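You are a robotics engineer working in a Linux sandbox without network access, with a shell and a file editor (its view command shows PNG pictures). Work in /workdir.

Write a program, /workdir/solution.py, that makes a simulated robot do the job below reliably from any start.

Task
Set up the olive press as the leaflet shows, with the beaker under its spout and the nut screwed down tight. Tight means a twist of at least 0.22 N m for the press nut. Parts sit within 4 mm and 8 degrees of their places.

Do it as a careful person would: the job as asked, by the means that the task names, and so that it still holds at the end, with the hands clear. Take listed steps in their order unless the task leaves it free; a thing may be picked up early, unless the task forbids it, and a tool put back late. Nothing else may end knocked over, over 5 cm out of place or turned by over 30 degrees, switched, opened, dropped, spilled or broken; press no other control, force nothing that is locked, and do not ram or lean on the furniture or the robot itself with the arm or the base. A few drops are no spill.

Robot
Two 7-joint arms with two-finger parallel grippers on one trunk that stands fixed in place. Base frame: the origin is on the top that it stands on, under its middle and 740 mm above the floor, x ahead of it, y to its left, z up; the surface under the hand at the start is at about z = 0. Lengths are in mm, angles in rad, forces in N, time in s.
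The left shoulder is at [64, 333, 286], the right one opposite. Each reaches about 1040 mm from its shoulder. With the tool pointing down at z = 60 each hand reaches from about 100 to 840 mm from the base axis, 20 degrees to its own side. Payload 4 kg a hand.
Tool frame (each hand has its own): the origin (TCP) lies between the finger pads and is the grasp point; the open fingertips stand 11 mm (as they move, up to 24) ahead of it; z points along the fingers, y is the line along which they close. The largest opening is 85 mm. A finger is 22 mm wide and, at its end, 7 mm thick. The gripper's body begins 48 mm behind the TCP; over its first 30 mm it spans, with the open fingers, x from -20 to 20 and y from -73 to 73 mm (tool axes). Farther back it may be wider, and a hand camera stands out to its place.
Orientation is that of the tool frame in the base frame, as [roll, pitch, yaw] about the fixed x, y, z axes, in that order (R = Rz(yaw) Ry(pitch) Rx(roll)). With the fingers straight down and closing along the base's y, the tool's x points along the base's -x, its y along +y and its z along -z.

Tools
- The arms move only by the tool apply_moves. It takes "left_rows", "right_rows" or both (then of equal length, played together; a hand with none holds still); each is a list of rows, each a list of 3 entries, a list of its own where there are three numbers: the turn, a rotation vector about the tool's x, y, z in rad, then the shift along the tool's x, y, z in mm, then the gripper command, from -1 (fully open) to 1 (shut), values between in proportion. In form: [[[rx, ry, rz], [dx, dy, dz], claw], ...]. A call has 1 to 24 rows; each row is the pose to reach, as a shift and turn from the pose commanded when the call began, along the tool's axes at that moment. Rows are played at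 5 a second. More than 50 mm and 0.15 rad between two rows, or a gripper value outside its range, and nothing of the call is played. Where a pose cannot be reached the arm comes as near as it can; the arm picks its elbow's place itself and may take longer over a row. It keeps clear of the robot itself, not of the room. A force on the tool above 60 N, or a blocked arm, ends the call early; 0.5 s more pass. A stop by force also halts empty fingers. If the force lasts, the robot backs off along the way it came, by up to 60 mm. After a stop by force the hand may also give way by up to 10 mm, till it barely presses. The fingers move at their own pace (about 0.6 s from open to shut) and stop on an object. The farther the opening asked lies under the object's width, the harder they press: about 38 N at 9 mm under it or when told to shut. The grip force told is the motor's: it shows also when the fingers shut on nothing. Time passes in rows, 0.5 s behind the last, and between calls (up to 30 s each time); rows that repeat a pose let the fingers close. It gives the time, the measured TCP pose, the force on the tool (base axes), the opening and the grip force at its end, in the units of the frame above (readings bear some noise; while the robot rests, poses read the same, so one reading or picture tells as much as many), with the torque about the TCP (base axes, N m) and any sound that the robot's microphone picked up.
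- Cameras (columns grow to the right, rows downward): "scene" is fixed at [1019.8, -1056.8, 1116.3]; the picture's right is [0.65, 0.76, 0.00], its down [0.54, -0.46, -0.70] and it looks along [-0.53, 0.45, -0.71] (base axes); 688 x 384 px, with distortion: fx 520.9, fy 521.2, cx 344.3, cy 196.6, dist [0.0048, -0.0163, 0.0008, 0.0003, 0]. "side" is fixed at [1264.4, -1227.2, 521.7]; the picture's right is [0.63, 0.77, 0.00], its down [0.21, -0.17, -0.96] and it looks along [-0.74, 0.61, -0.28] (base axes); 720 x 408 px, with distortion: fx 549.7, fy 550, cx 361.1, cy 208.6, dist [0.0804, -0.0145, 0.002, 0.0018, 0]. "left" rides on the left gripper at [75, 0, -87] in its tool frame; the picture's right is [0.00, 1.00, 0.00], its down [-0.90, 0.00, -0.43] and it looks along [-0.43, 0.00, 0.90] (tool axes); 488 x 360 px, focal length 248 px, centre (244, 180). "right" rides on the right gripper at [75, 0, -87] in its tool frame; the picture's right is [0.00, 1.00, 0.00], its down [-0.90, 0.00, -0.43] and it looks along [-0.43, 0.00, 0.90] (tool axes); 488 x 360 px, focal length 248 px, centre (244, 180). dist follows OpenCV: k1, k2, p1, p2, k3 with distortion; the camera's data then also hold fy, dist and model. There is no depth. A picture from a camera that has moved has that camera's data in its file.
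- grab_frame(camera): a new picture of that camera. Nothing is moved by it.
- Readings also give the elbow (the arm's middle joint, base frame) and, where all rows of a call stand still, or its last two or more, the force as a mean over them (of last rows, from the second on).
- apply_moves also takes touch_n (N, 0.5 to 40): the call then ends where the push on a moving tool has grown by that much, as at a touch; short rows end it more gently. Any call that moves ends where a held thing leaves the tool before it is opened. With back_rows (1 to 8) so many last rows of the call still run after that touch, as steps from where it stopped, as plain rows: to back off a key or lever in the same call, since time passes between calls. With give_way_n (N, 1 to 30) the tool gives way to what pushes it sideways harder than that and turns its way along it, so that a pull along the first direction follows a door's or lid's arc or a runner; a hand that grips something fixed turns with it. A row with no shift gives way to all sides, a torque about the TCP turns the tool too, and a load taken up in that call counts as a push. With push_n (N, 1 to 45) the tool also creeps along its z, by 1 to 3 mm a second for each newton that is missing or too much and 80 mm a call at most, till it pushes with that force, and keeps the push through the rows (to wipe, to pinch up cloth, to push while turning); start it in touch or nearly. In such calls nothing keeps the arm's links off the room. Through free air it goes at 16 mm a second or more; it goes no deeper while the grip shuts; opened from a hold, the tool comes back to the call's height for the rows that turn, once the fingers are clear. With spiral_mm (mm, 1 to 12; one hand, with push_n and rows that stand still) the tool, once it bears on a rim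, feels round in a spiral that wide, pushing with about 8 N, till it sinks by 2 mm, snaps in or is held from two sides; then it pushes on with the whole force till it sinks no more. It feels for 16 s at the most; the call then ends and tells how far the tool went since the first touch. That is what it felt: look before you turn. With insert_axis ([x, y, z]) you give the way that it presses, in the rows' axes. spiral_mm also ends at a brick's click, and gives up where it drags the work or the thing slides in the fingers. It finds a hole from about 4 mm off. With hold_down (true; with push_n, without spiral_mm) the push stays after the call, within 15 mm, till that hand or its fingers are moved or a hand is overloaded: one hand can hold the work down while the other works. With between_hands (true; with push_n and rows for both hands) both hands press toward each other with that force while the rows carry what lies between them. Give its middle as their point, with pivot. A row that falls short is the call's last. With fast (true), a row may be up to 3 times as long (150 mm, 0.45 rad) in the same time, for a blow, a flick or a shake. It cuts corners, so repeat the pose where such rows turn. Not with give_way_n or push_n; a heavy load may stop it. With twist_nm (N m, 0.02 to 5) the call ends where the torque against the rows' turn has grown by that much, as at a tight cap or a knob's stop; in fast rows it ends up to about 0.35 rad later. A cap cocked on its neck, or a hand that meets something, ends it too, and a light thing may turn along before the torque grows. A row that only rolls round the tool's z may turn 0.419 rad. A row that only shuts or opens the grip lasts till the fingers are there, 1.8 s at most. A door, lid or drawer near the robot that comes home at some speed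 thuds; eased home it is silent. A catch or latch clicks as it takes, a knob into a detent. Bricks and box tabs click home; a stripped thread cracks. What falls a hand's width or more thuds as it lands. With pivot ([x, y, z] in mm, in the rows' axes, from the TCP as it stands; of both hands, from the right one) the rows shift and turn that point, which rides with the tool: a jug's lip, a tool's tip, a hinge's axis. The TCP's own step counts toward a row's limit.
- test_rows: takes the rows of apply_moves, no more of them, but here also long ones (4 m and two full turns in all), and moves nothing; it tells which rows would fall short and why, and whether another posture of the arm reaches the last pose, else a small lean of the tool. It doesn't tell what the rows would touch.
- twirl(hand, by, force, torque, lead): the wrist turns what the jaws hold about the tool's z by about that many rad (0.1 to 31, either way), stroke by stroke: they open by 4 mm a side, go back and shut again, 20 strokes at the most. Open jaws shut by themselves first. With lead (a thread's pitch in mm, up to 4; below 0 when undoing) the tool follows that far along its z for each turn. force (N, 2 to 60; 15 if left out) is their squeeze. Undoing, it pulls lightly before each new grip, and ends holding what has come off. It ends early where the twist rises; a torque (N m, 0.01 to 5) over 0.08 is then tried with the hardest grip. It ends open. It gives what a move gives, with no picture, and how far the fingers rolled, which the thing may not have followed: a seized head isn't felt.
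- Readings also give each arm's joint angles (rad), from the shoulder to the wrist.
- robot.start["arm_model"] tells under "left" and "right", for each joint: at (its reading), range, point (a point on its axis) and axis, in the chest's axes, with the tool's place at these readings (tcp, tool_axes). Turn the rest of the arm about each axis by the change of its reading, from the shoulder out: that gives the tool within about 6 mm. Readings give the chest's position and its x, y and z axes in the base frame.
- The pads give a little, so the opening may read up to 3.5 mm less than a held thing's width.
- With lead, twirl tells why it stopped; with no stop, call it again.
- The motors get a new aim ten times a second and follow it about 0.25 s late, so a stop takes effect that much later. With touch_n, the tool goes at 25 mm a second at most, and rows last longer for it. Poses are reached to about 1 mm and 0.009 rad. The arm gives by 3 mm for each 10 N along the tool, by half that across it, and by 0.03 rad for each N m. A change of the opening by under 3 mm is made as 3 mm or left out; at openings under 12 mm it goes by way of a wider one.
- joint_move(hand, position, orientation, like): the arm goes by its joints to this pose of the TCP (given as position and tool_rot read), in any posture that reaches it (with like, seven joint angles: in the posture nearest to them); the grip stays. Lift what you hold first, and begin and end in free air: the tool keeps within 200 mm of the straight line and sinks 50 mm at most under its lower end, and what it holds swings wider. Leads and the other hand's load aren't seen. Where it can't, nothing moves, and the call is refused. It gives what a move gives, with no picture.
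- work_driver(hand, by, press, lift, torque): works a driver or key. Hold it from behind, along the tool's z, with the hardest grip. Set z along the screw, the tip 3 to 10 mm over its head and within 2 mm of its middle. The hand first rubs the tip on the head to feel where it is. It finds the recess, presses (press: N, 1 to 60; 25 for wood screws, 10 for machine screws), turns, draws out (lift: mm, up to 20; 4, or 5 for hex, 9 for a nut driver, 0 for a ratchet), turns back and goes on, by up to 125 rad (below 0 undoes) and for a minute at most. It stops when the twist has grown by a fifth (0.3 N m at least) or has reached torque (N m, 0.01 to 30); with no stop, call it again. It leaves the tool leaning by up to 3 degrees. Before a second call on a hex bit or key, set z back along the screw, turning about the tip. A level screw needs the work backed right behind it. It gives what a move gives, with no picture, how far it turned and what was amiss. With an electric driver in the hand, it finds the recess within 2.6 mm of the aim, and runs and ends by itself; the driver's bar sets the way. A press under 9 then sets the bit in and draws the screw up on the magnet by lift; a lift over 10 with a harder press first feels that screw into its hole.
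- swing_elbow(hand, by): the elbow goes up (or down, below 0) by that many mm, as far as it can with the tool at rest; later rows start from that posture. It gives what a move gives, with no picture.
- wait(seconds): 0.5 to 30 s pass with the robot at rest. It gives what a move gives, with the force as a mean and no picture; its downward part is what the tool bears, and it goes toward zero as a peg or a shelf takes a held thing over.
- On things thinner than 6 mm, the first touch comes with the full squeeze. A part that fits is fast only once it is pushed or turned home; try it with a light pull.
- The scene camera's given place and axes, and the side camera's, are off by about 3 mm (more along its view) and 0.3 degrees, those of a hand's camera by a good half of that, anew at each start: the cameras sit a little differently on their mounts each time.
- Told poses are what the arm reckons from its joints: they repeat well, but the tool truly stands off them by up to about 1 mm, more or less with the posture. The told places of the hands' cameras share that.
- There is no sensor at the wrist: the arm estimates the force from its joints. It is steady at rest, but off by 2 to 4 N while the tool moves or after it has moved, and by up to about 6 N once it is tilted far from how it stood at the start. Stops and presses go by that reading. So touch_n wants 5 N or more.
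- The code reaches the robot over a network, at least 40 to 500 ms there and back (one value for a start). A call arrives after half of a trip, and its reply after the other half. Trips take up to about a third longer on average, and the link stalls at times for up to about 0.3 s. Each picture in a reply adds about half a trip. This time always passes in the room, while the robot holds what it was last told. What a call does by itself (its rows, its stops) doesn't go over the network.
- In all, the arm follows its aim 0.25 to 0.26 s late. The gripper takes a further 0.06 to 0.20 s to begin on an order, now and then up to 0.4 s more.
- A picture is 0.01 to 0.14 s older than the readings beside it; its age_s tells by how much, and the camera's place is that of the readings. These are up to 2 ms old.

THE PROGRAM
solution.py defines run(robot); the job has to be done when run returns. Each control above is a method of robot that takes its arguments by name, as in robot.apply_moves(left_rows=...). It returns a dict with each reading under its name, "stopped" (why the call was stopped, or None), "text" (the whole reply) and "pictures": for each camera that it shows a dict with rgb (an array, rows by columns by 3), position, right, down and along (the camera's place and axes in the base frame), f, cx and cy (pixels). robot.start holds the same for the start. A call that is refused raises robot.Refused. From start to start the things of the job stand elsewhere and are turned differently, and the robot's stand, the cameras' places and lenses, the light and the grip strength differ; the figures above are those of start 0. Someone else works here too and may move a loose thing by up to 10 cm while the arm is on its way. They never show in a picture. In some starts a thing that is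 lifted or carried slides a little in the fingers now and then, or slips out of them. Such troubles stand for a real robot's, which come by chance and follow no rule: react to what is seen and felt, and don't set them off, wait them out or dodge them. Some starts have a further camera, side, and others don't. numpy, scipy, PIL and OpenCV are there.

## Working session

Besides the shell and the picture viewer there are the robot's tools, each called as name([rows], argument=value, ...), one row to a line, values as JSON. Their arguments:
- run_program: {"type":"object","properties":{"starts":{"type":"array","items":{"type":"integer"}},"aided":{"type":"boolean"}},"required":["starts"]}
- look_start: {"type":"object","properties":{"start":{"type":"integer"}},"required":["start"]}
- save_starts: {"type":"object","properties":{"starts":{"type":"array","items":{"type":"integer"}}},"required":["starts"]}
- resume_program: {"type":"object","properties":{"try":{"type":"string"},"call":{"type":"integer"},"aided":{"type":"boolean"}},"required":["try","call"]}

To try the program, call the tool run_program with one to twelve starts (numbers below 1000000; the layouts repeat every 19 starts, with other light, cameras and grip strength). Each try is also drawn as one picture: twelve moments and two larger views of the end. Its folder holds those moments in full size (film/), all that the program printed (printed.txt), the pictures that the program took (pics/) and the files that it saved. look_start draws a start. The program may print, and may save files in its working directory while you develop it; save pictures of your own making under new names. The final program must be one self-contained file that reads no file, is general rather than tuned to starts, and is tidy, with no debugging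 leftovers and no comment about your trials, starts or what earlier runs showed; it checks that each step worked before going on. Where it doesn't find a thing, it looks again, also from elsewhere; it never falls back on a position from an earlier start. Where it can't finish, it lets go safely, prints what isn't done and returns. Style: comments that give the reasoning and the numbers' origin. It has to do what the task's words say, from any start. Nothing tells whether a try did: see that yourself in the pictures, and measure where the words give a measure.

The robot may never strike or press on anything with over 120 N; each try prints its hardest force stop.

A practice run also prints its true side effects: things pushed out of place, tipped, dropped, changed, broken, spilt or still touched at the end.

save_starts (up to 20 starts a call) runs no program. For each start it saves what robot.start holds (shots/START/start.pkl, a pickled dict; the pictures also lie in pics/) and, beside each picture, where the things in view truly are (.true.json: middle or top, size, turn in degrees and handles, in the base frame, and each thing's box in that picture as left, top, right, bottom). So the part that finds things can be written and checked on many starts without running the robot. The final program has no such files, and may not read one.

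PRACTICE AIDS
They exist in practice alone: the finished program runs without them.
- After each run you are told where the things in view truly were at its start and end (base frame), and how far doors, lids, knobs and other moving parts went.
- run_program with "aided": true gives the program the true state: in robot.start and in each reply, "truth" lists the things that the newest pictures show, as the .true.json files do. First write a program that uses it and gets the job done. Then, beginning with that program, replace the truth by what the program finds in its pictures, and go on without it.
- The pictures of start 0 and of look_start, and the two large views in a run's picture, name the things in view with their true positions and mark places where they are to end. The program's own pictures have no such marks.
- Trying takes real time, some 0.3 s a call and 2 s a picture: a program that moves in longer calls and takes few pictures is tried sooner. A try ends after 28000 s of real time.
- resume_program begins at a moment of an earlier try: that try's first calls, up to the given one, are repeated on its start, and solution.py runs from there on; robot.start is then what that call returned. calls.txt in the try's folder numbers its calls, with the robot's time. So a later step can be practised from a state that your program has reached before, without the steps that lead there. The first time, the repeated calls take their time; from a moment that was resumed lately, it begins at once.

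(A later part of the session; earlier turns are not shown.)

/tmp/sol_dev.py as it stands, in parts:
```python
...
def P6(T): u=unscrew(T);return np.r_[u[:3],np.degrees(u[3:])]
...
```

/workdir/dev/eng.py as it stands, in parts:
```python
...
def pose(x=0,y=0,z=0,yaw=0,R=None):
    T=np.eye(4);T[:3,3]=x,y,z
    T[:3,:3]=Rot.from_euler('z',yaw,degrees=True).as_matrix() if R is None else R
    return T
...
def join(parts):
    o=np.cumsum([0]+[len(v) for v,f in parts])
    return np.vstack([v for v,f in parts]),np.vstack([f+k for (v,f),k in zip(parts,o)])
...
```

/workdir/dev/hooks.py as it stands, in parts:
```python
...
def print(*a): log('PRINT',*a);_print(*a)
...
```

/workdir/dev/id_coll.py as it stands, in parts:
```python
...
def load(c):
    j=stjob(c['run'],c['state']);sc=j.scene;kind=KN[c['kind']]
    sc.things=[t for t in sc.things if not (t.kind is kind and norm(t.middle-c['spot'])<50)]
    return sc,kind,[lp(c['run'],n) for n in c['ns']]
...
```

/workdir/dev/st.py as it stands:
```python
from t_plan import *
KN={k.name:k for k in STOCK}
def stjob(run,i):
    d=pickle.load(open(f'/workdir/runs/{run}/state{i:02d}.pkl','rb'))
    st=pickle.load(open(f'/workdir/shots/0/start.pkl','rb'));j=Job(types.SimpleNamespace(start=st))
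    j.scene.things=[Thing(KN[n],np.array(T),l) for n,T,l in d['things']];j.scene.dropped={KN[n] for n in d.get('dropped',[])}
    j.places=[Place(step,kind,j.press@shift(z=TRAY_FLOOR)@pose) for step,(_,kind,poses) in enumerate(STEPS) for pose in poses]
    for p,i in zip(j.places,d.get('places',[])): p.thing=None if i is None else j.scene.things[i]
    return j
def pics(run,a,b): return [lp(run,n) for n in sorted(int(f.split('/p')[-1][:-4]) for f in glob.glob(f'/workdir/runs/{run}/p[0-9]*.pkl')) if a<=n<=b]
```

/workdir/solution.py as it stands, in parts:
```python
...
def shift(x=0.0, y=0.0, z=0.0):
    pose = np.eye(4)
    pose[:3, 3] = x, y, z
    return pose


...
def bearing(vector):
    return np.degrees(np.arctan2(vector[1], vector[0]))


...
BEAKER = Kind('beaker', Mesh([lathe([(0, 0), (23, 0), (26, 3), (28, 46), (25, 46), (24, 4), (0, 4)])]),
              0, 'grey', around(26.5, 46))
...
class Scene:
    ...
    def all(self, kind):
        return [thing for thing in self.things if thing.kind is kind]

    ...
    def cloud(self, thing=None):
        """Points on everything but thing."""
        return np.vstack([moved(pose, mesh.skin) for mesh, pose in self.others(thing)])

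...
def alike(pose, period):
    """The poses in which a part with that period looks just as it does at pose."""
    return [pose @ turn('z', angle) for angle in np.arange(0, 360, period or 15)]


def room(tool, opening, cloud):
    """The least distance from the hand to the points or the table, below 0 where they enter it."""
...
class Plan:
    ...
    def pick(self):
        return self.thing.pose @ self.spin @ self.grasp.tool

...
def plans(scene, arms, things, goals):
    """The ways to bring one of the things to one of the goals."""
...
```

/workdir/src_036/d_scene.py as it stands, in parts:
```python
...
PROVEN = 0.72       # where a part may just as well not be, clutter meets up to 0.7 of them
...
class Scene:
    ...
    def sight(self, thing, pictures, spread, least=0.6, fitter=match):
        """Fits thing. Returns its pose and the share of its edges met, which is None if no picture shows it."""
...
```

View /workdir/runs/037_start93/film.png

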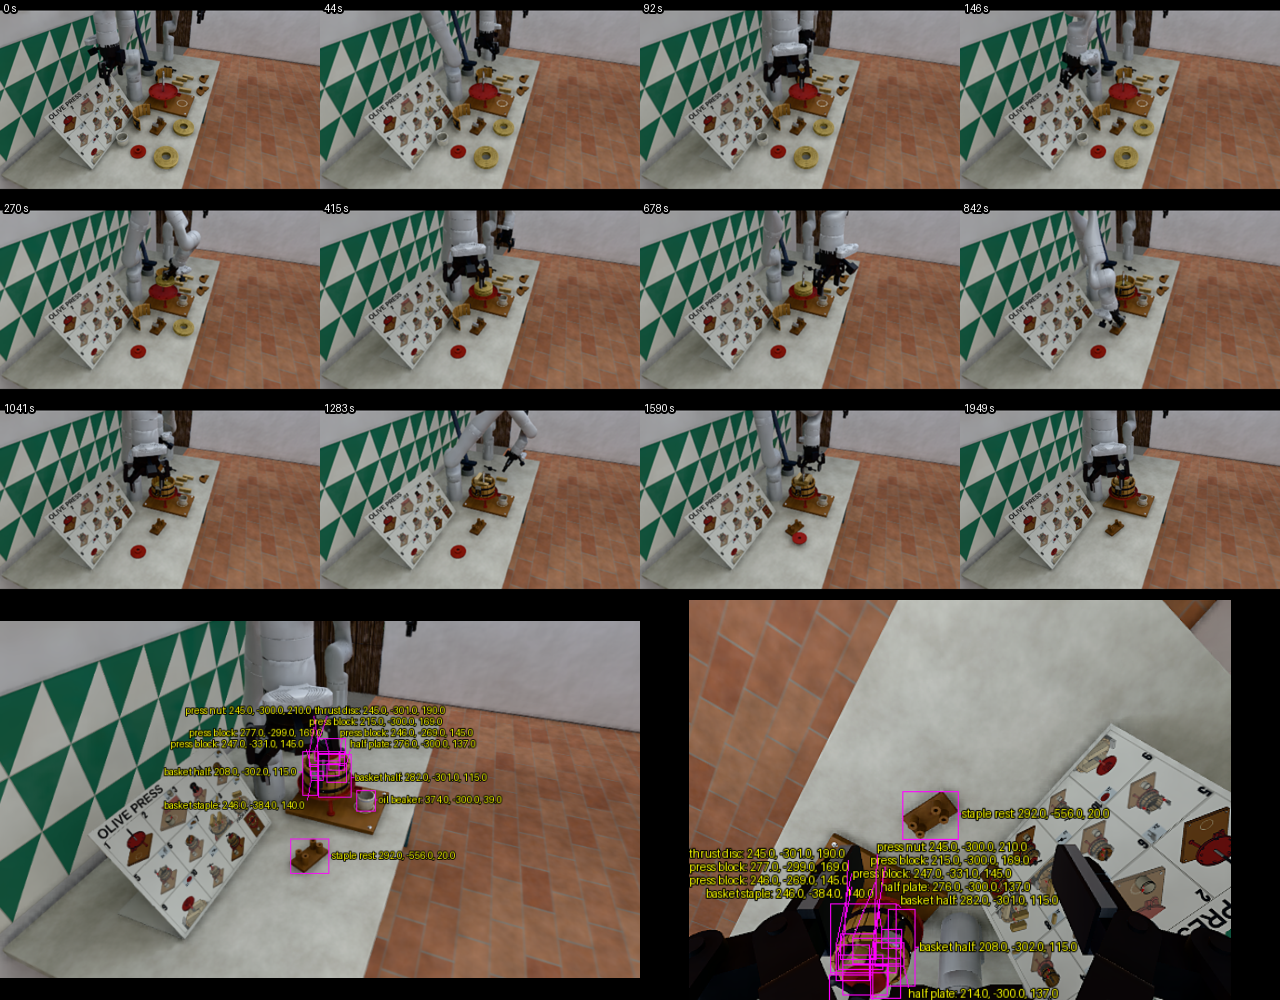

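```bash
cd /workdir; python3 - <<'EOF'
import cv2,numpy as np,glob
r='runs/037_start93'
fs=sorted(glob.glob(r+'/pics/*.png'),key=lambda f:int(f.split('/')[-1].split('_')[0]))
fs=[f for f in fs if int(f.split('/')[-1].split('_')[0])>300]
print(len(fs))
ims=[]
for f in fs:
    i=cv2.imread(f);i=((i/255.)**.7*255).astype(np.uint8).copy();i=cv2.resize(i,(160,118),interpolation=cv2.INTER_AREA);cv2.putText(i,f.split('/')[-1][:-8],(2,12),0,.45,(255,0,0),1);ims.append(i)
while len(ims)%12: ims.append(0*ims[0])
cv2.imwrite('v/s93.png',np.vstack([np.hstack(ims[i:i+12]) for i in range(0,len(ims),12)]))
EOF
```

```text
129
```

View /workdir/v/s93.png

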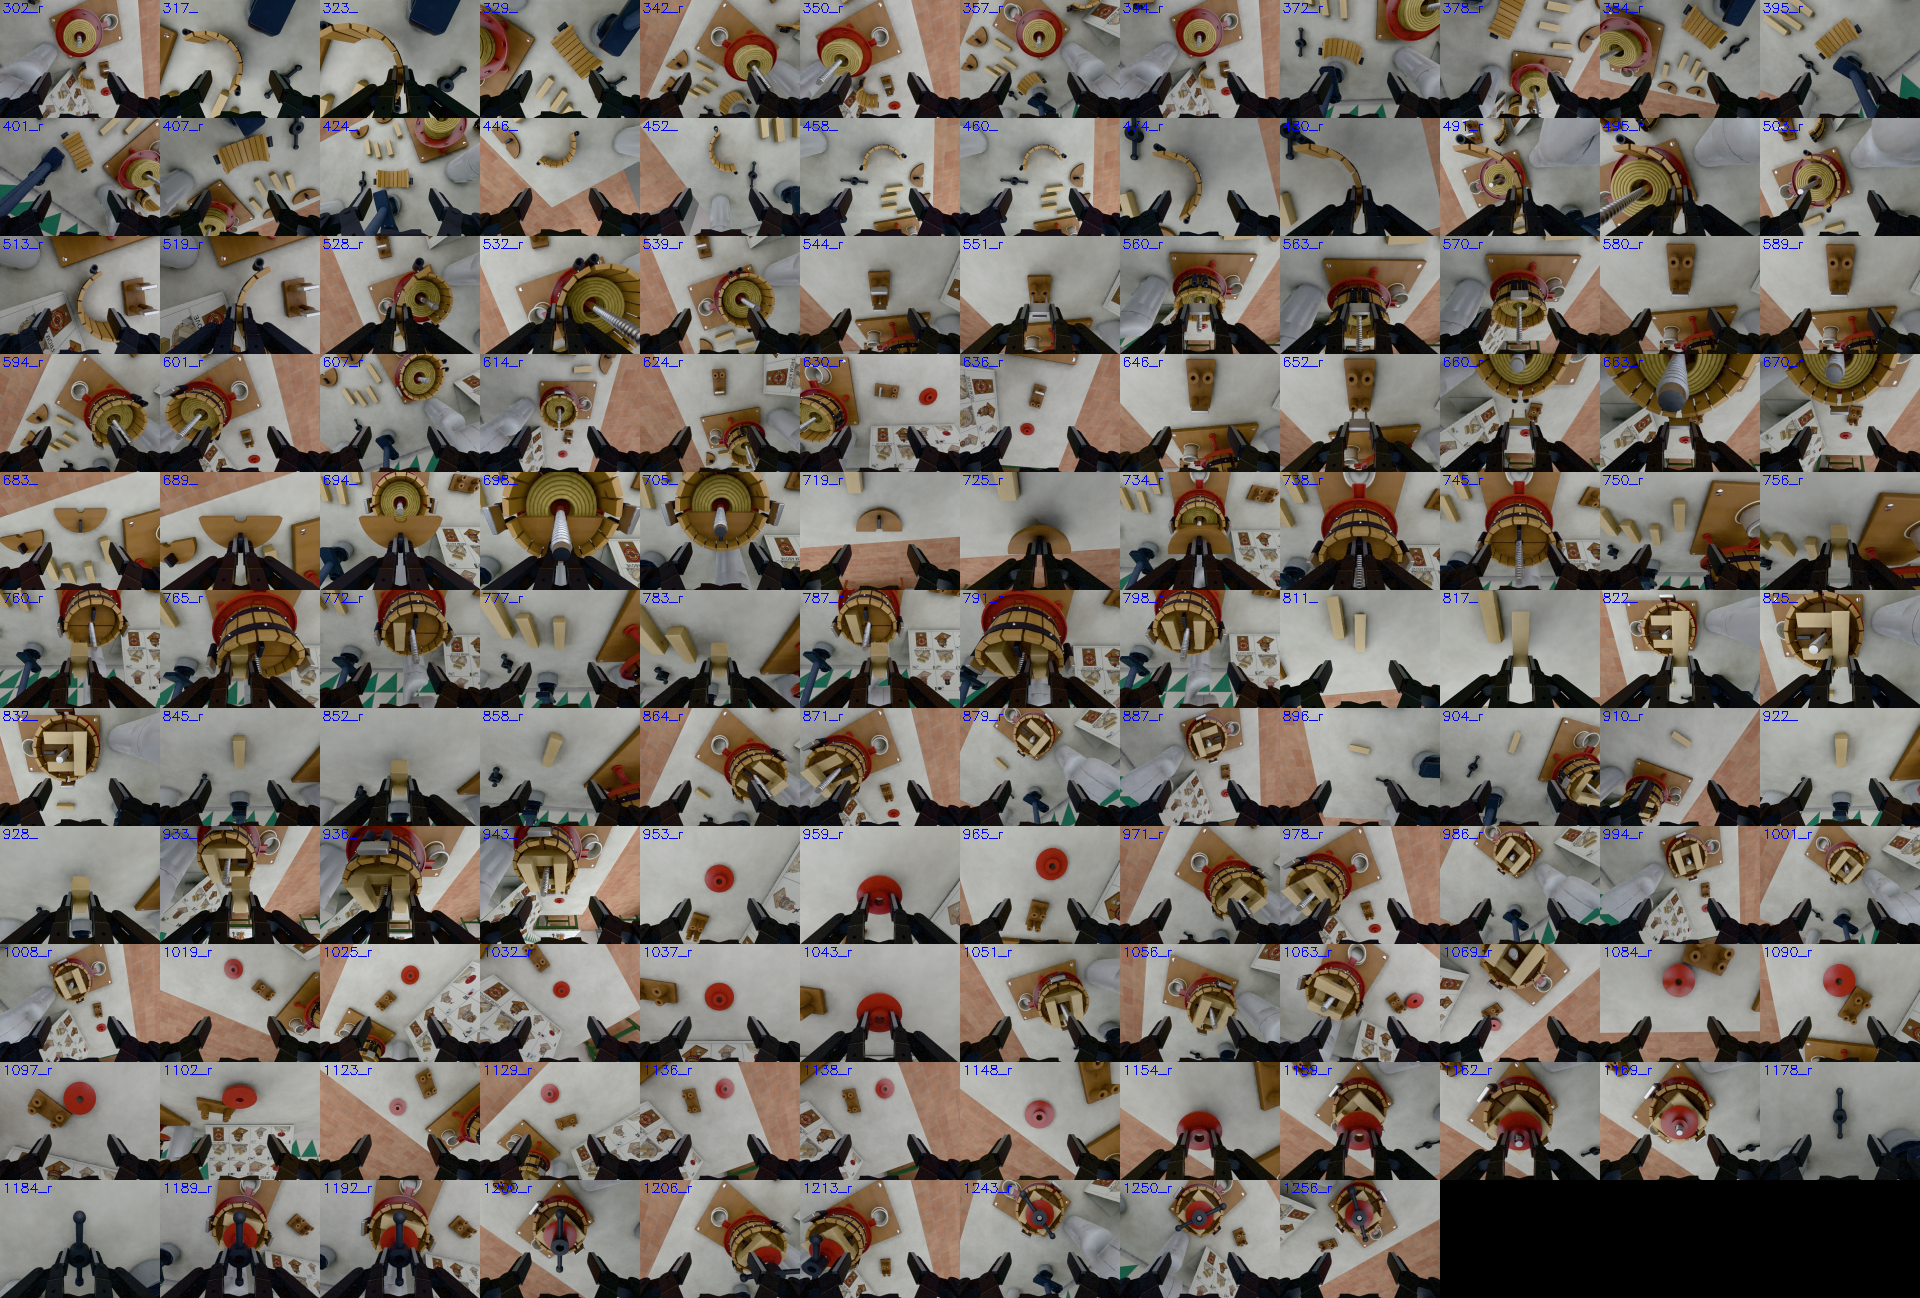

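```bash
cd /workdir; export OMP_NUM_THREADS=1 PYTHONPATH=$PYTHONPATH:dev; grep -h "inspect beaker" runs/02[6-9]*/log.txt runs/03*/log.txt | sed 's/.*misfit \([0-9.]*\).*\]\(.*\)/\1\2/' | sort | uniq -c | tr '\n' ';'; echo; grep -h "inspect staple" runs/02[6-9]*/log.txt runs/03*/log.txt | wc -l; cat > /tmp/t4.py <<'EOF'
from st import *
for run in sys.argv[1:]:
    allp=sorted(int(f.split('/p')[-1][:-4]) for f in glob.glob(f'/workdir/runs/{run}/p[0-9]*.pkl'))
    line=[]
    for f in sorted(glob.glob(f'/workdir/runs/{run}/state*.pkl')):
        i=int(f[-6:-4]);d=pickle.load(open(f,'rb'));j=stjob(run,i);pl=j.places[0]
        if pl.thing is None or i<2: continue
        P=[lp(run,max(n for n in allp if n<=d['calls']))]
        t=pl.thing;t.pose,s=j.scene.sight(t,P,[(1,1,.4,.4,.4,1),(5,5,2.5,2.5,2.5,5)],.5,track)
        line.append('-' if s is None else '%d/%.1f%s'%(100*s,pl.misfit,'' if s>PROVEN and pl.misfit<2.2 else '!'))
    print(run,' '.join(line))
EOF
python3 /tmp/t4.py 035_start83 033_start77 033_start78 033_start79 028_start55 028_start56 028_start58 028_start59 027_start64 027_start66 027_start67 027_start68 027_start69
```

```text
      1 0.3 ;      2 0.4 ;      2 0.5 ;      2 0.6 ;      1 0.6 SECOND LOOK;      3 0.7 ;      1 0.7 SECOND LOOK;      4 0.8 ;      2 0.8 SECOND LOOK;      3 0.9 ;      8 0.9 SECOND LOOK;      5 1.0 ;      6 1.0 SECOND LOOK;      5 1.1 ;      7 1.1 SECOND LOOK;      3 1.2 ;      8 1.2 SECOND LOOK;      2 1.3 ;      4 1.3 SECOND LOOK;      5 1.4 ;      8 1.4 SECOND LOOK;      2 1.5 ;     10 1.5 SECOND LOOK;      4 1.6 ;      8 1.6 SECOND LOOK;      3 1.7 ;     10 1.7 SECOND LOOK;      4 1.8 ;     10 1.8 SECOND LOOK;      1 1.9 ;      8 1.9 SECOND LOOK;      1 10.7 SECOND LOOK;      1 11.0 SECOND LOOK;      1 11.5 SECOND LOOK;      1 2.0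 ;      6 2.0 SECOND LOOK;      1 2.1 ;      4 2.2 SECOND LOOK;      7 2.3 SECOND LOOK;      3 2.4 SECOND LOOK;      3 2.9 SECOND LOOK;      1 3.0 SECOND LOOK;      4 3.1 SECOND LOOK;      4 3.2 SECOND LOOK;      6 3.3 SECOND LOOK;      2 3.4 SECOND LOOK;      2 3.5 SECOND LOOK;      1 3.7 SECOND LOOK;      1 3.9 SECOND LOOK;      1 36.1 SECOND LOOK;      1 5.6 SECOND LOOK;      2 7.9 SECOND LOOK;      6 8.0 SECOND LOOK;      2 8.1 SECOND LOOK;      2 8.2 SECOND LOOK;
203
035_start83 - 91/1.9 90/1.5 87/1.6 - - 94/1.6 93/1.5 - 93/1.6 92/6.2! - - - - - 83/1.6 93/3.0! 93/2.0 88/1.9
033_start77 88/1.4 86/1.6 90/1.8 93/2.0 - - 84/1.6 95/2.7! - - 86/5.6! - 91/1.8 - - - 94/1.7 - - - 80/2.1 88/2.9! 93/2.5! - - -
033_start78 91/0.9 88/0.6 94/1.7 95/1.3 98/1.4 95/1.3 - - - - - 97/1.3 - - - - 96/4.7! - - 94/1.3 84/1.1 91/1.4 - - - 94/1.4 - - - -
033_start79 - 92/1.5 97/1.3 95/1.0 98/1.3 91/1.2 - - - - - 95/1.1 - - - 89/7.2! - 96/2.8! - 91/4.2! 95/4.3! 93/5.1! 89/2.1 - - 97/4.4! - 100/3.4! 96/5.6! 98/2.1 - -
028_start55 97/1.2 93/0.7 - 96/1.4 91/0.8 - - - 91/1.1 - - - 88/6.8! - - 90/1.9 - - 91/1.2 - - 98/3.3! 96/1.3 - - -
028_start56 96/1.5 92/1.5 - 92/1.6 91/1.6 - 95/1.4 - - 94/1.6 - - - 87/1.6 - - 94/2.0 91/2.5! - -
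028_start58 94/2.0 93/1.5 96/1.9 97/2.3! - 96/1.8 - - - - 94/2.1 95/1.9 86/4.9! - - 93/2.4! 79/2.9! 90/2.8! - - - 80/1.6 96/3.2! 90/3.3! - 97/1.9 -
028_start59 94/0.5 95/1.0 97/0.6 95/0.6 - - 97/0.9 - - 83/1.0 - 95/0.6 100/4.8! - - - 96/3.6! 97/0.8 98/1.0 96/0.6 97/0.7 98/0.8 97/0.8 97/0.8 96/1.0 98/0.8 94/0.8 97/0.8
027_start64 - 97/2.0 96/1.7 97/2.0 96/1.8 - - - 95/2.3! - - 91/3.0! - - - - - 93/2.1 93/2.5! - -
027_start66 82/1.4 90/1.6 93/1.6 92/1.7 88/1.6 - - - - - - 78/1.4 - 86/1.7 - 70/5.2! 87/1.7 - 87/3.0! 81/1.6 93/1.7 - 71/4.5! - 76/2.6! 88/1.8 96/2.1 - -
027_start67 92/0.9 88/0.9 - 93/7.5! 87/8.1! 95/7.4! 86/7.8! 84/7.7! 86/7.7! 90/7.7! 94/7.6! 92/7.9! 87/8.2! 91/7.6!
027_start68 - 90/2.2! 91/2.1 91/2.2 89/2.7! - - - 87/5.4! - 73/4.5! - -
027_start69 85/1.6 96/2.0 87/1.5 - 92/2.0 92/2.0 - - - 90/1.8 - - 82/2.3! - 92/2.0 88/2.3! 91/2.0 - - - 82/4.2! 94/1.9 94/3.5! - 89/2.0 87/2.1 84/2.2! -
```

```bash
cd /workdir; grep "inspect beaker" runs/02[6-9]*/log.txt runs/03*/log.txt | awk '{for(i=1;i<=NF;i++) if($i=="misfit" && $(i+1)>2.5) print}' | sed 's/runs.//; s/log.txt://; s/inspect beaker//; s/SECOND LOOK/2nd/; s/  */ /g' | cut -c1-130; grep -n "PRINT\|STATE\|plan" runs/027_start67/log.txt | head -24 | cut -c1-170
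```

```text
026_start65/[237 447s] fresh [126.2 4.7 16.8 -0.2 -0.3 -0.8] misfit 5.6 share [65 83 82 82 82] 2nd
026_start65/[288 532s] fresh [122.2 9. 16.6 -0.4 1.1 -0.7] misfit 11.0 share [61 87 86 86 86] 2nd
026_start65/[323 581s] fresh [122.3 8.8 16.3 -0.4 1.1 -0.7] misfit 10.7 share [86 87 86 86 87] 2nd
026_start65/[362 638s] fresh [122.2 9.5 16.7 -0.4 0.8 -0.7] misfit 11.5 share [86 87 87 87 87] 2nd
026_start65/[406 704s] fresh [148. 30. 16.9 0.1 0.7 4.7] misfit 36.1 share [39 50 95 96 96] 2nd
026_start66/[294 503s] fresh [ 127.4 0.2 18.5 -1.6 0.5 -154.3] misfit 3.1 share [77 85 87 86 85] 2nd
026_start66/[329 553s] fresh [ 127.7 0.4 18.2 -1.7 0.8 -154.2] misfit 2.9 share [75 76 75 75 76] 2nd
026_start66/[384 642s] fresh [ 127.5 0.4 18.9 -1.7 0.7 -154.3] misfit 3.5 share [76 77 75 75 75] 2nd
026_start66/[586 971s] fresh [ 127.3 0.3 18.7 -1.7 0.6 -154.2] misfit 3.4 share [82 82 83 82 82] 2nd
026_start66/[766 1292s] fresh [ 127.4 0.4 18.6 -1.7 0.6 -154.1] misfit 3.3 share [83 84 83 83 83] 2nd
026_start66/[823 1377s] fresh [ 127.4 0. 18.6 -1.8 0.6 -154.1] misfit 3.3 share [83 84 83 83 83] 2nd
026_start66/[879 1458s] fresh [ 127.3 0.2 18.7 -2. 0.6 -154.2] misfit 3.5 share [82 82 82 83 82] 2nd
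026_start66/[943 1571s] fresh [ 127.2 0.2 18.6 -2. 0.5 -154.2] misfit 3.4 share [81 82 81 81 82] 2nd
026_start66/[1010 1699s] fresh [ 127.1 0.4 18.4 -2. 0.4 -154.2] misfit 3.3 share [82 83 84 81 84] 2nd
026_start66/[1067 1790s] fresh [ 127.4 0.5 18.3 -2. 0.4 -154.1] misfit 3.1 share [80 82 81 81 81] 2nd
026_start66/[1124 1882s] fresh [ 127.4 0.1 18.4 -2.1 0.5 -154.1] misfit 3.2 share [82 83 83 83 83] 2nd
026_start66/[1182 1969s] fresh [ 127.3 0.1 18.5 -2. 0.5 -154.1] misfit 3.2 share [84 84 84 83 82] 2nd
026_start66/[1247 2088s] fresh [ 127. 0.2 18.3 -2. 0.5 -154.1] misfit 3.2 share [82 84 83 83 83] 2nd
026_start66/[1304 2176s] fresh [ 127.2 0.2 18.4 -2. 0.5 -154.1] misfit 3.2 share [83 82 82 82 84] 2nd
026_start66/[1360 2262s] fresh [ 127.3 0.3 18.3 -1.9 0.5 -154. ] misfit 3.1 share [80 81 81 81 81] 2nd
026_start66/[1417 2349s] fresh [ 127.4 0.2 18.4 -1.9 0.5 -154. ] misfit 3.1 share [84 84 84 84 84] 2nd
026_start68/[378 605s] fresh [129. -0.1 18.8 -0.3 1.5 1.5] misfit 3.9 share [79 85 86 86 87] 2nd
026_start68/[682 1061s] fresh [129.2 0.2 19.1 -0. 1. -1.2] misfit 3.7 share [78 85 86 84 86] 2nd
026_start68/[745 1148s] fresh [128. 0.5 18.5 -0.3 1.6 0.9] misfit 3.3 share [75 84 84 84 84] 2nd
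026_start69/[158 269s] fresh [128.7 -0.4 18. 0.1 1.1 -2. ] misfit 2.9 share [79 86 86 86 86] 2nd
026_start69/[368 630s] fresh [128.7 -0.5 18.3 0.1 1.4 -2. ] misfit 3.3 share [82 82 81 81 83] 2nd
026_start69/[525 918s] fresh [128.2 -0.1 18.4 1.1 0.6 149.9] misfit 2.9 share [75 86 84 84 86] 2nd
026_start69/[704 1236s] fresh [127.9 0. 18.3 1.6 0.5 149.8] misfit 3.0 share [89 87 88 87 88] 2nd
026_start69/[838 1477s] fresh [127.6 0.1 18.6 2. 0.3 149.7] misfit 3.3 share [82 83 82 82 83] 2nd
027_start67/[226 334s] fresh [126.2 7.4 16.9 0.7 0.8 151.1] misfit 7.9 share [55 79 81 81 81] 2nd
027_start67/[298 448s] fresh [126.8 7.8 17.1 0.8 0.7 151.2] misfit 8.2 share [92 92 94 94 94] 2nd
027_start67/[356 526s] fresh [126.7 7.8 17.4 0.8 0.5 151.2] misfit 8.1 share [92 92 92 92 92] 2nd
027_start67/[407 594s] fresh [126.6 7.7 17.4 0.7 0.5 151.2] misfit 8.0 share [94 95 94 94 94] 2nd
027_start67/[458 662s] fresh [126.6 7.8 17.3 0.7 0.5 151.3] misfit 8.2 share [93 91 91 91 91] 2nd
027_start67/[509 731s] fresh [126.6 7.6 17.4 0.6 0.4 151.2] misfit 8.0 share [93 93 93 93 93] 2nd
027_start67/[560 802s] fresh [126.6 7.5 17.3 0.5 0.4 151.3] misfit 7.9 share [94 94 95 93 94] 2nd
027_start67/[611 871s] fresh [126.7 7.7 17.4 0.5 0.5 151.3] misfit 8.1 share [92 92 92 92 92] 2nd
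027_start67/[671 954s] fresh [126.8 7.7 17.3 0.5 0.4 151.2] misfit 8.0 share [94 95 95 95 96] 2nd
027_start67/[728 1032s] fresh [127. 7.7 17.6 0.5 0.4 151.3] misfit 8.0 share [92 93 93 93 92] 2nd
027_start67/[779 1102s] fresh [126.7 7.6 17.6 0.4 0.4 151.2] misfit 8.0 share [94 94 93 93 94] 2nd
027_start67/[830 1171s] fresh [126.6 7.6 17.5 0.4 0.5 151.2] misfit 8.0 share [91 92 92 92 91] 2nd
3:[110 137s] STATE 0
4:[111 137s] plan beaker  to [ 374. -301.] right at [ 170.1 -694.6    0.4] lean 20 room 20.0/12.1 ease 26/5
9:[139 210s] STATE 1
10:[140 210s] plan mat   right at [ 410.  -706.1   -0.2] lean -30 room 18.2/3.4 ease 37/34
15:[181 276s] STATE 2
17:[193 292s] STATE 3
18:[194 292s] plan mat   right at [ 433.7 -493.     0.1] lean -30 room 19.0/3.8 ease 42/36
20:[209 319s] PRINT Setback: forced drop.
27:[267 393s] STATE 4
28:[268 393s] plan beaker  to [ 374. -620.] right at [ 372.1 -293.4   16.9] lean 20 room -2.0/20.0 ease 14/33
30:[279 429s] PRINT Setback: the right arm did not arrive (stopped in row 9 (right hand): the force on the tool changed by as much as was asked; the commanded pose now li
32:[318 470s] STATE 5
33:[325 482s] plan beaker  to [ 374. -301.] left at [ 372.7 -293.    17.1] lean 20 room -1.6/-3.0 ease 25/22
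35:[333 495s] PRINT Setback: the left arm did not arrive (stopped in row 9 (left hand): the force on the tool changed by as much as was asked; the commanded pose now lies
37:[376 548s] STATE 6
38:[377 548s] plan beaker  to [ 374. -620.] right at [ 372.6 -293.    17.4] lean 20 room -1.9/20.0 ease 14/33
40:[388 575s] PRINT Setback: the right arm did not arrive (stopped in row 8 (right hand): the force on the tool changed by as much as was asked; the commanded pose now li
42:[427 616s] STATE 7
43:[428 616s] plan beaker  to [ 374. -620.] right at [ 372.5 -293.1   17.4] lean 20 room -2.0/20.0 ease 14/33
45:[439 644s] PRINT Setback: the right arm did not arrive (stopped in row 9 (right hand): the force on the tool changed by as much as was asked; the commanded pose now li
47:[478 684s] STATE 8
48:[479 684s] plan beaker  to [ 374. -620.] right at [ 372.5 -292.9   17.3] lean 20 room -1.9/20.0 ease 14/33
50:[490 712s] PRINT Setback: the right arm did not arrive (stopped in row 8 (right hand): the force on the tool changed by as much as was asked; the commanded pose now li
52:[529 754s] STATE 9
```

```bash
cd /workdir; export OMP_NUM_THREADS=1 PYTHONPATH=$PYTHONPATH:dev; sed -n 26,36p runs/027_start67/log.txt | cut -c1-260; diff <(grep -n "BEAKER" runs/027_start67/solution.py | cut -d: -f2-) <(grep -n "BEAKER" solution.py | cut -d: -f2-); cat > /tmp/t5.py <<'EOF'
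from st import *
j=stjob('027_start67',4)
pl=j.places[0];t=pl.thing or j.scene.all(BEAKER)[0];c=j.scene.cloud(t)
print(P6(inv(j.press)@t.pose))
for goals in (j.goals(pl),alike(shift(374,-620),30)):
    pls=sorted(plans(j.scene,j.arms.values(),[t],goals),key=lambda p:-p.merit)
    print(len(pls))
    for p in pls[:10]: print(p.arm.name,round(p.merit,1),'lean',round(np.degrees(np.arcsin(p.grasp.tool[2,0]))),'heading',round(bearing(p.pick[:,0])),'room %.1f'%room(p.pick,p.opening,c),'path',[round(room(shift(z=z)@p.pick,p.opening,c),1) for z in (10,20,30,45,60)],'open',p.opening)
EOF
python3 /tmp/t5.py
```

```text
[267 393s]   identify mat 3 [ 366. -365.   63.] (array([ 366., -365.,   64.]), 'tilt', 42) best shares [100  99  99  99]
[267 393s] STATE 4
[268 393s] plan beaker  to [ 374. -620.] right at [ 372.1 -293.4   16.9] lean 20 room -2.0/20.0 ease 14/33
[279 429s]     r 13 {'touch_n': 9.0} [ 375.7 -290.3   95.2] F [ 0.6 -0.4  0.3] el [ 256. -231.  645.] w 69.9 0.0 stopped in row 9 (right hand): the force on the tool changed by as muc
[279 429s] PRINT Setback: the right arm did not arrive (stopped in row 9 (right hand): the force on the tool changed by as much as was asked; the commanded pose now lies on the row's line, as far along as the tool got).
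[298 448s]   inspect beaker fresh [126.8   7.8  17.1   0.8   0.7 151.2] misfit 8.2 share [92 92 94 94 94] SECOND LOOK
[318 470s] STATE 5
[325 482s] plan beaker  to [ 374. -301.] left at [ 372.7 -293.    17.1] lean 20 room -1.6/-3.0 ease 25/22
[333 495s]     l 13 {'touch_n': 9.0} [ 375.5 -289.1   94.4] F [ 0.5 -0.2 -0.6] el [325.  79. 495.] w 70.5 0.2 stopped in row 9 (left hand): the force on the tool changed by as much
[333 495s] PRINT Setback: the left arm did not arrive (stopped in row 9 (left hand): the force on the tool changed by as much as was asked; the commanded pose now lies on the row's line, as far along as the tool got).
[356 526s]   inspect beaker fresh [126.7   7.8  17.4   0.8   0.5 151.2] misfit 8.1 share [92 92 92 92 92] SECOND LOOK
8c8
<         weights = {STAPLE: (0.6, 0.6, 0.9), BEAKER: (1, 1, 0.4)}.get(self.kind, (1, 1, 0.8))
---
>         weights = {STAPLE: (0.6, 0.6, 0.8), BEAKER: (1, 1, 0.4)}.get(self.kind, (1, 1, 0.8))
[126.2   7.4  16.9   0.7   0.8 151.1]
0
2
right 8.2 lean 20 heading -119 room -2.0 path [np.float64(-3.4), np.float64(-3.8), np.float64(-3.2), np.float64(9.1), np.float64(20.0)] open 70.0
right 8.2 lean 20 heading -119 room -2.0 path [np.float64(-3.4), np.float64(-3.8), np.float64(-3.2), np.float64(9.1), np.float64(20.0)] open 70.0
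```

```bash
cd /workdir; export OMP_NUM_THREADS=1 PYTHONPATH=$PYTHONPATH:dev; cat > /tmp/t5.py <<'EOF'
from st import *
for run,n in (('035_start83',3),('035_start83',20)):
  for dx,dy in ((0,8),(0,-8),(-8,0),(-15,0),(8,0),(0,20),(-10,-25),(-25,45),(20,-60),(-30,-70),(0,75)):
    j=stjob(run,n);pl=j.places[0];t=pl.thing;t.pose=pl.pose@shift(dx,dy);c=j.scene.cloud(t)
    pls=sorted(plans(j.scene,j.arms.values(),[t],j.goals(pl)),key=lambda p:-p.merit)
    print(n,dx,dy,len(pls),[(p.arm.name[0],round(np.degrees(np.arcsin(p.grasp.tool[2,0]))),round(bearing(p.pick[:,0])),[round(float(room(shift(z=z)@p.pick,p.opening,c))) for z in (0,15,30,45)]) for p in pls[:1]])
EOF
python3 /tmp/t5.py; grep -n "hindering" runs/027_start67/solution.py | head -3
```

```text
3 0 8 12 [('l', 20, 0, [8, 14, 17, 20])]
3 0 -8 12 [('l', 20, 0, [8, 14, 17, 20])]
3 -8 0 12 [('r', 0, 0, [15, 20, 20, 20])]
3 -15 0 8 [('r', 0, 0, [8, 16, 16, 17])]
3 8 0 12 [('l', 20, 0, [18, 20, 20, 20])]
3 0 20 12 [('l', 20, -135, [11, 7, 6, 14])]
3 -10 -25 10 [('r', 20, 150, [16, 11, 11, 16])]
3 -25 45 12 [('l', 20, -135, [7, 2, 0, 11])]
3 20 -60 12 [('l', 20, -60, [13, 18, 20, 20])]
3 -30 -70 12 [('r', 20, 120, [12, 7, 6, 13])]
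3 0 75 12 [('l', 20, -135, [20, 20, 20, 20])]
20 0 8 12 [('r', 20, 150, [8, 6, 6, 14])]
20 0 -8 10 [('r', 20, 135, [7, 3, 2, 12])]
20 -8 0 6 [('r', 20, 150, [8, 3, 1, 12])]
20 -15 0 2 [('r', 20, 150, [2, -3, -3, 10])]
20 8 0 12 [('r', 20, 135, [9, 6, 6, 14])]
20 0 20 12 [('l', 20, -135, [11, 7, 6, 14])]
20 -10 -25 4 [('r', 20, 150, [13, 11, 11, 16])]
20 -25 45 8 [('l', 20, -135, [7, 2, 0, 11])]
20 20 -60 12 [('r', 20, 105, [20, 20, 20, 20])]
20 -30 -70 6 [('r', 20, 120, [10, 7, 6, 13])]
20 0 75 12 [('r', 20, -105, [20, 20, 20, 20])]
```

```bash
cd /workdir; for r in 035_start83 033_start77 033_start78 033_start79 028_start55 028_start56 028_start58 027_start64 027_start66 027_start69; do echo $r; grep -A6 "plan block" runs/$r/log.txt | grep "plan block\|held\|inspect block fresh" | sed 's/^\[[0-9]* [0-9]*s\]//; s/  */ /g; s/share.*//; s/room.*//' | head -10 | tr '\n' '|' | cut -c1-700; echo; done; cat dev/t_err.py | head -30
```

```text
035_start83
 plan block right at [319.6 46.3 0.1] lean -25 | held [-0.9 -0. -0.5 -0.3 0.1 -0.1] | held [-0.7 -0.2 -0.7 -0.6 0.1 0.3] | held [-0.8 -0.2 -1. -0.6 0.2 0. ] | inspect block fresh [ 0.4 30.8 133.7 0. 0.4 -0. ] misfit 0.8 | plan block right at [340.2 -11.6 -0.1] lean -25 | held [-0. 0.2 0.4 0. -0.2 -0.1] | held [ 0.5 0.3 0.8 0.2 -1.1 -0.2] | held [ 0. 0.1 -1.3 -0. 0.6 -0.1] | plan block right at [ 295.2 -133.8 0.2] lean -25 |

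033_start77
 plan block right at [268.6 41.4 -0.1] lean -25 | held [-0.6 0. -0.1 0.2 -0.1 -0.1] | held [-0.9 -0. -0.5 0.3 0.4 0.1] | held [-1. 0.1 -0.7 0.2 0.5 -0.1] | inspect block fresh [ 0.8 31.1 133.7 -0. 0.4 -0.3] misfit 1.2 | plan block right at [325.4 -18.9 -0.4] lean -25 | held [-1.1 -0.1 -0.5 -0.1 0.8 -0.3] | held [-1. -0. -0.8 -0. 0.7 -0.3] | held [-1.2 0. -0.9 0.2 0.9 -0.2] | inspect block fresh [ 1.2 -31.2 133.6 -0. 0.5 0. ] misfit 1.5 |

033_start78
 plan block right at [ 315.1 -135.9 -0.2] lean -25 | plan block right at [320.5 25.5 -0.5] lean -25 | held [-0.8 0. -0. 0.1 0.2 0.2] | held [-0.9 0.1 -0.3 0.3 0.3 0.2] | held [-1. 0.1 -0.3 0.3 0.3 0.1] | inspect block fresh [ 1.2 30.8 133.2 0.1 0. 0.2] misfit 1.3 | plan block right at [ 319.6 -169.9 -0. ] lean -25 | held [-1.1 0.1 -0.3 0.3 -0.4 0. ] | held [-1.5 0. -0.5 0.2 0.1 0.3] | held [-1.8 -0. -0.5 -0.1 0.4 0.2] |

033_start79
 plan block right at [ 322. -135.2 -0.5] lean -25 | held [-1.9 -0. 0.9 -0.2 2.7 0. ] | held [-2. 0.1 0.9 -0. 2.8 0. ] | held [-2.1 -0. 0.8 -0.1 3. 0.1] | inspect block fresh [ 0.9 31.3 133.3 0. 0.3 0.2] misfit 1.2 | plan block right at [264.4 -77.9 -0.3] lean -25 | inspect block fresh [ 0.5 31.2 133.3 0.1 0.3 0.4] misfit 0.9 | plan block right at [334.4 26.8 -0.8] lean -25 | held [-1.1 -0. -0.4 -0.1 0.7 -0.1] | held [-1. 0.1 -0.6 -0.1 0.6 0.1] |

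028_start55
 plan block right at [ 350.2 -142.2 0.2] lean -25 | plan block right at [274.5 -74.3 0.2] lean -25 | held [-0.8 -0.1 -0.1 -0.2 0.2 -0. ] | held [-0.9 -0.1 0. -0.1 0.2 0.4] | held [-1. -0.1 0.1 -0.2 0.2 0. ] | inspect block fresh [ 1.6 31.1 133.2 0. 0.3 0. ] misfit 1.8 | plan block right at [ 353.7 -145.6 -0. ] lean -25 | held [-0.6 0. 0.2 0.1 0.5 -0.1] | held [-0.7 0. 0.3 0.1 0.4 -0.1] | held [-0.9 0. 0.5 -0. 0.4 -0. ] |

028_start56
 plan block right at [311.8 12.3 -0.1] lean -25 | held [-1.9 -0. -1.1 -0.3 0.2 -0.3] | held [-1.8 -0.2 -1.1 -0.6 0.6 -0. ] | held [-1.8 -0.2 -1.3 -0.6 0.7 0.1] | inspect block fresh [ 1. 31.5 133.7 -0. 0.5 0. ] misfit 1.4 | plan block right at [ 338.9 -178.7 0.9] lean -25 | held [-1.2 -0. -0. -0. 0.4 -0.1] | held [-1.8 0. 0.5 0. 2.7 -0.3] | held [-2. -0.1 0.6 -0.3 3.3 0.2] | inspect block fresh [ 0.2 -30.9 133.8 0. 0.4 0.1] misfit 0.6 |

028_start58
 plan block right at [325.1 -18.8 0.6] lean -25 | held [-1.3 0. -0.2 0.1 0.3 -0.2] | held [-1.4 0. -0.1 0.1 0.2 0.1] | held [-1.5 -0. -0.2 0.1 0.2 0. ] | inspect block fresh [ 0.9 31.2 133.7 -0. 0.4 0.2] misfit 1.1 | plan block right at [308.4 -81.1 0.3] lean -25 | held [-1.6 0. 0.2 0.1 0.3 -0.1] | held [-1.5 -0. 0. 0.2 0.3 -0.1] | held [-1.7 0.1 -0. 0.2 0.3 -0.1] | inspect block fresh [ 0.8 -30.7 133.6 -0. 0.3 -0.2] misfit 1.1 |

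027_start64
 plan block right at [340.9 -11. -0.2] lean -25 | held [-1.3 -0. -0.8 -0. 0.4 -0.1] | held [-1.4 -0. -0.5 -0.3 0.2 -0.4] | held [-1.6 0. -0.4 -0.1 0.3 -0.2] | inspect block fresh [ 1.7 31.6 133. 0. 0.1 -0.1] misfit 1.9 | plan block right at [336.7 -64.8 -0.5] lean -25 | inspect block fresh [ 1.6 31.7 132.7 0. 0.1 -0.2] misfit 1.9 | plan block right at [319.2 46.9 -0.5] lean -25 | held [-1.3 0.1 -0.5 0.4 0.7 0.2] | held [-1.5 0.2 -0.2 0.7 0.6 0.2] |

027_start66
 plan block right at [305. -14.4 -0.5] lean -25 | held [-1.2 0.1 -0.9 0. 0.3 -0.1] | held [-0.9 0. -1.2 -0.1 0.2 0.1] | held [-1. 0.1 -1.5 0. 0.5 -0.1] | inspect block fresh [ 1.6 30.9 133.9 0. 0.6 -0.5] misfit 2.1 | plan block right at [246.9 -57.1 -0.7] lean -25 | held [-1.2 0.2 -1. 0.3 0.3 0.2] | held [-1. 0.2 -1.3 0.1 0.1 -0. ] | held [-1.1 0.1 -1.6 0.2 0.6 0. ] | inspect block fresh [ 1.6 -31.2 133.9 -0. 0.5 -0.2] misfit 2.0 |

027_start69
 plan block right at [ 318.9 -138.9 0.1] lean -25 | held [-1.1 -0. -0.1 -0.1 0.3 -0.6] | held [-1.2 -0. 0.1 -0.1 0.2 -0.3] | held [-1.4 -0.1 -0.1 -0.3 0.3 -0.1] | inspect block fresh [ 0.9 30.7 133.8 0. 0.5 -0.1] misfit 1.2 | plan block right at [299.1 -75.4 -0.2] lean -25 | held [-1.9 -0.1 -0.8 -0.1 0.5 -0.3] | held [-1.7 -0.2 -0.8 -0.2 0.5 -0.3] | held [-1.7 -0.1 -1. -0.2 0.6 -0.1] | inspect block fresh [ 0.8 -31. 133.8 0.1 0.4 0.1] misfit 1.1 |

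from st import *
import re,os,collections
NM={'beaker':'oil beaker','mat':'filled press mat','basket half':'basket half','staple':'basket staple','half plate':'half plate','block':'press block','thrust disc':'thrust disc','nut':'press nut'}
R=collections.defaultdict(list)
for d in sorted(glob.glob('runs/02[5-9]_*')+glob.glob('runs/03*_*')):
    T=sorted((int(f.split('/t')[-1][:-4]),f) for f in glob.glob(d+'/t[0-9]*.pkl'))
    if not T or not os.path.exists(d+'/state00.pkl'): continue
    L=open(d+'/log.txt').read();j=stjob(d[5:],0);press=j.press
    c0=np.array([245,-300 if press[1,3]>-325 else -350.]);R['press'].append(np.r_[press[:2,3]-c0,bearing(press[:,0]),0,0])
    for m in re.finditer(r'\[(\d+) \d+s\]   inspect ([a-z ]+) fresh \[([^\]]*)\] misfit ([\d.]+) share \[[^\]]*\] ?(SECOND)?',L):
        c=int(m[1]);k=KN[m[2]];v=np.array(m[3].split(),float);P=press@screw(np.r_[v[:3],np.radians(v[3:])]);mid=moved(P,k.mesh.middle)
        if float(m[4])>3: continue
        tr=[t for n,f in T if c-25<=n<=c for t in pickle.load(open(f,'rb')) if t['name']==NM[k.name] and norm(np.array(t['centre'])-mid)<10]
        if not tr: continue
        pl=min((p for p in j.places if p.kind is k),key=lambda p:norm(moved(p.pose,k.mesh.middle)-mid));goal=moved(pl.pose,k.mesh.middle)[:2]-press[:2,3]+c0
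        t=np.array(tr[-1]['centre'])
        R[k.name+' %d'%pl.step+(' 2nd' if m[5] else '')].append(np.r_[mid[:2]-t[:2],t[:2]-goal,float(m[4])])
for k,v in sorted(R.items()):
    v=np.array(v);print('%-22s n%3d meas-true mean'%(k,len(v)),v[:,:2].mean(0),'sd',v[:,:2].std(0),'| true-goal mean',v[:,2:4].mean(0),'sd',v[:,2:4].std(0),'max %.1f'%norm(v[:,2:4],axis=1).max(),'| misfit mean %.1f'%v[:,4].mean())
```

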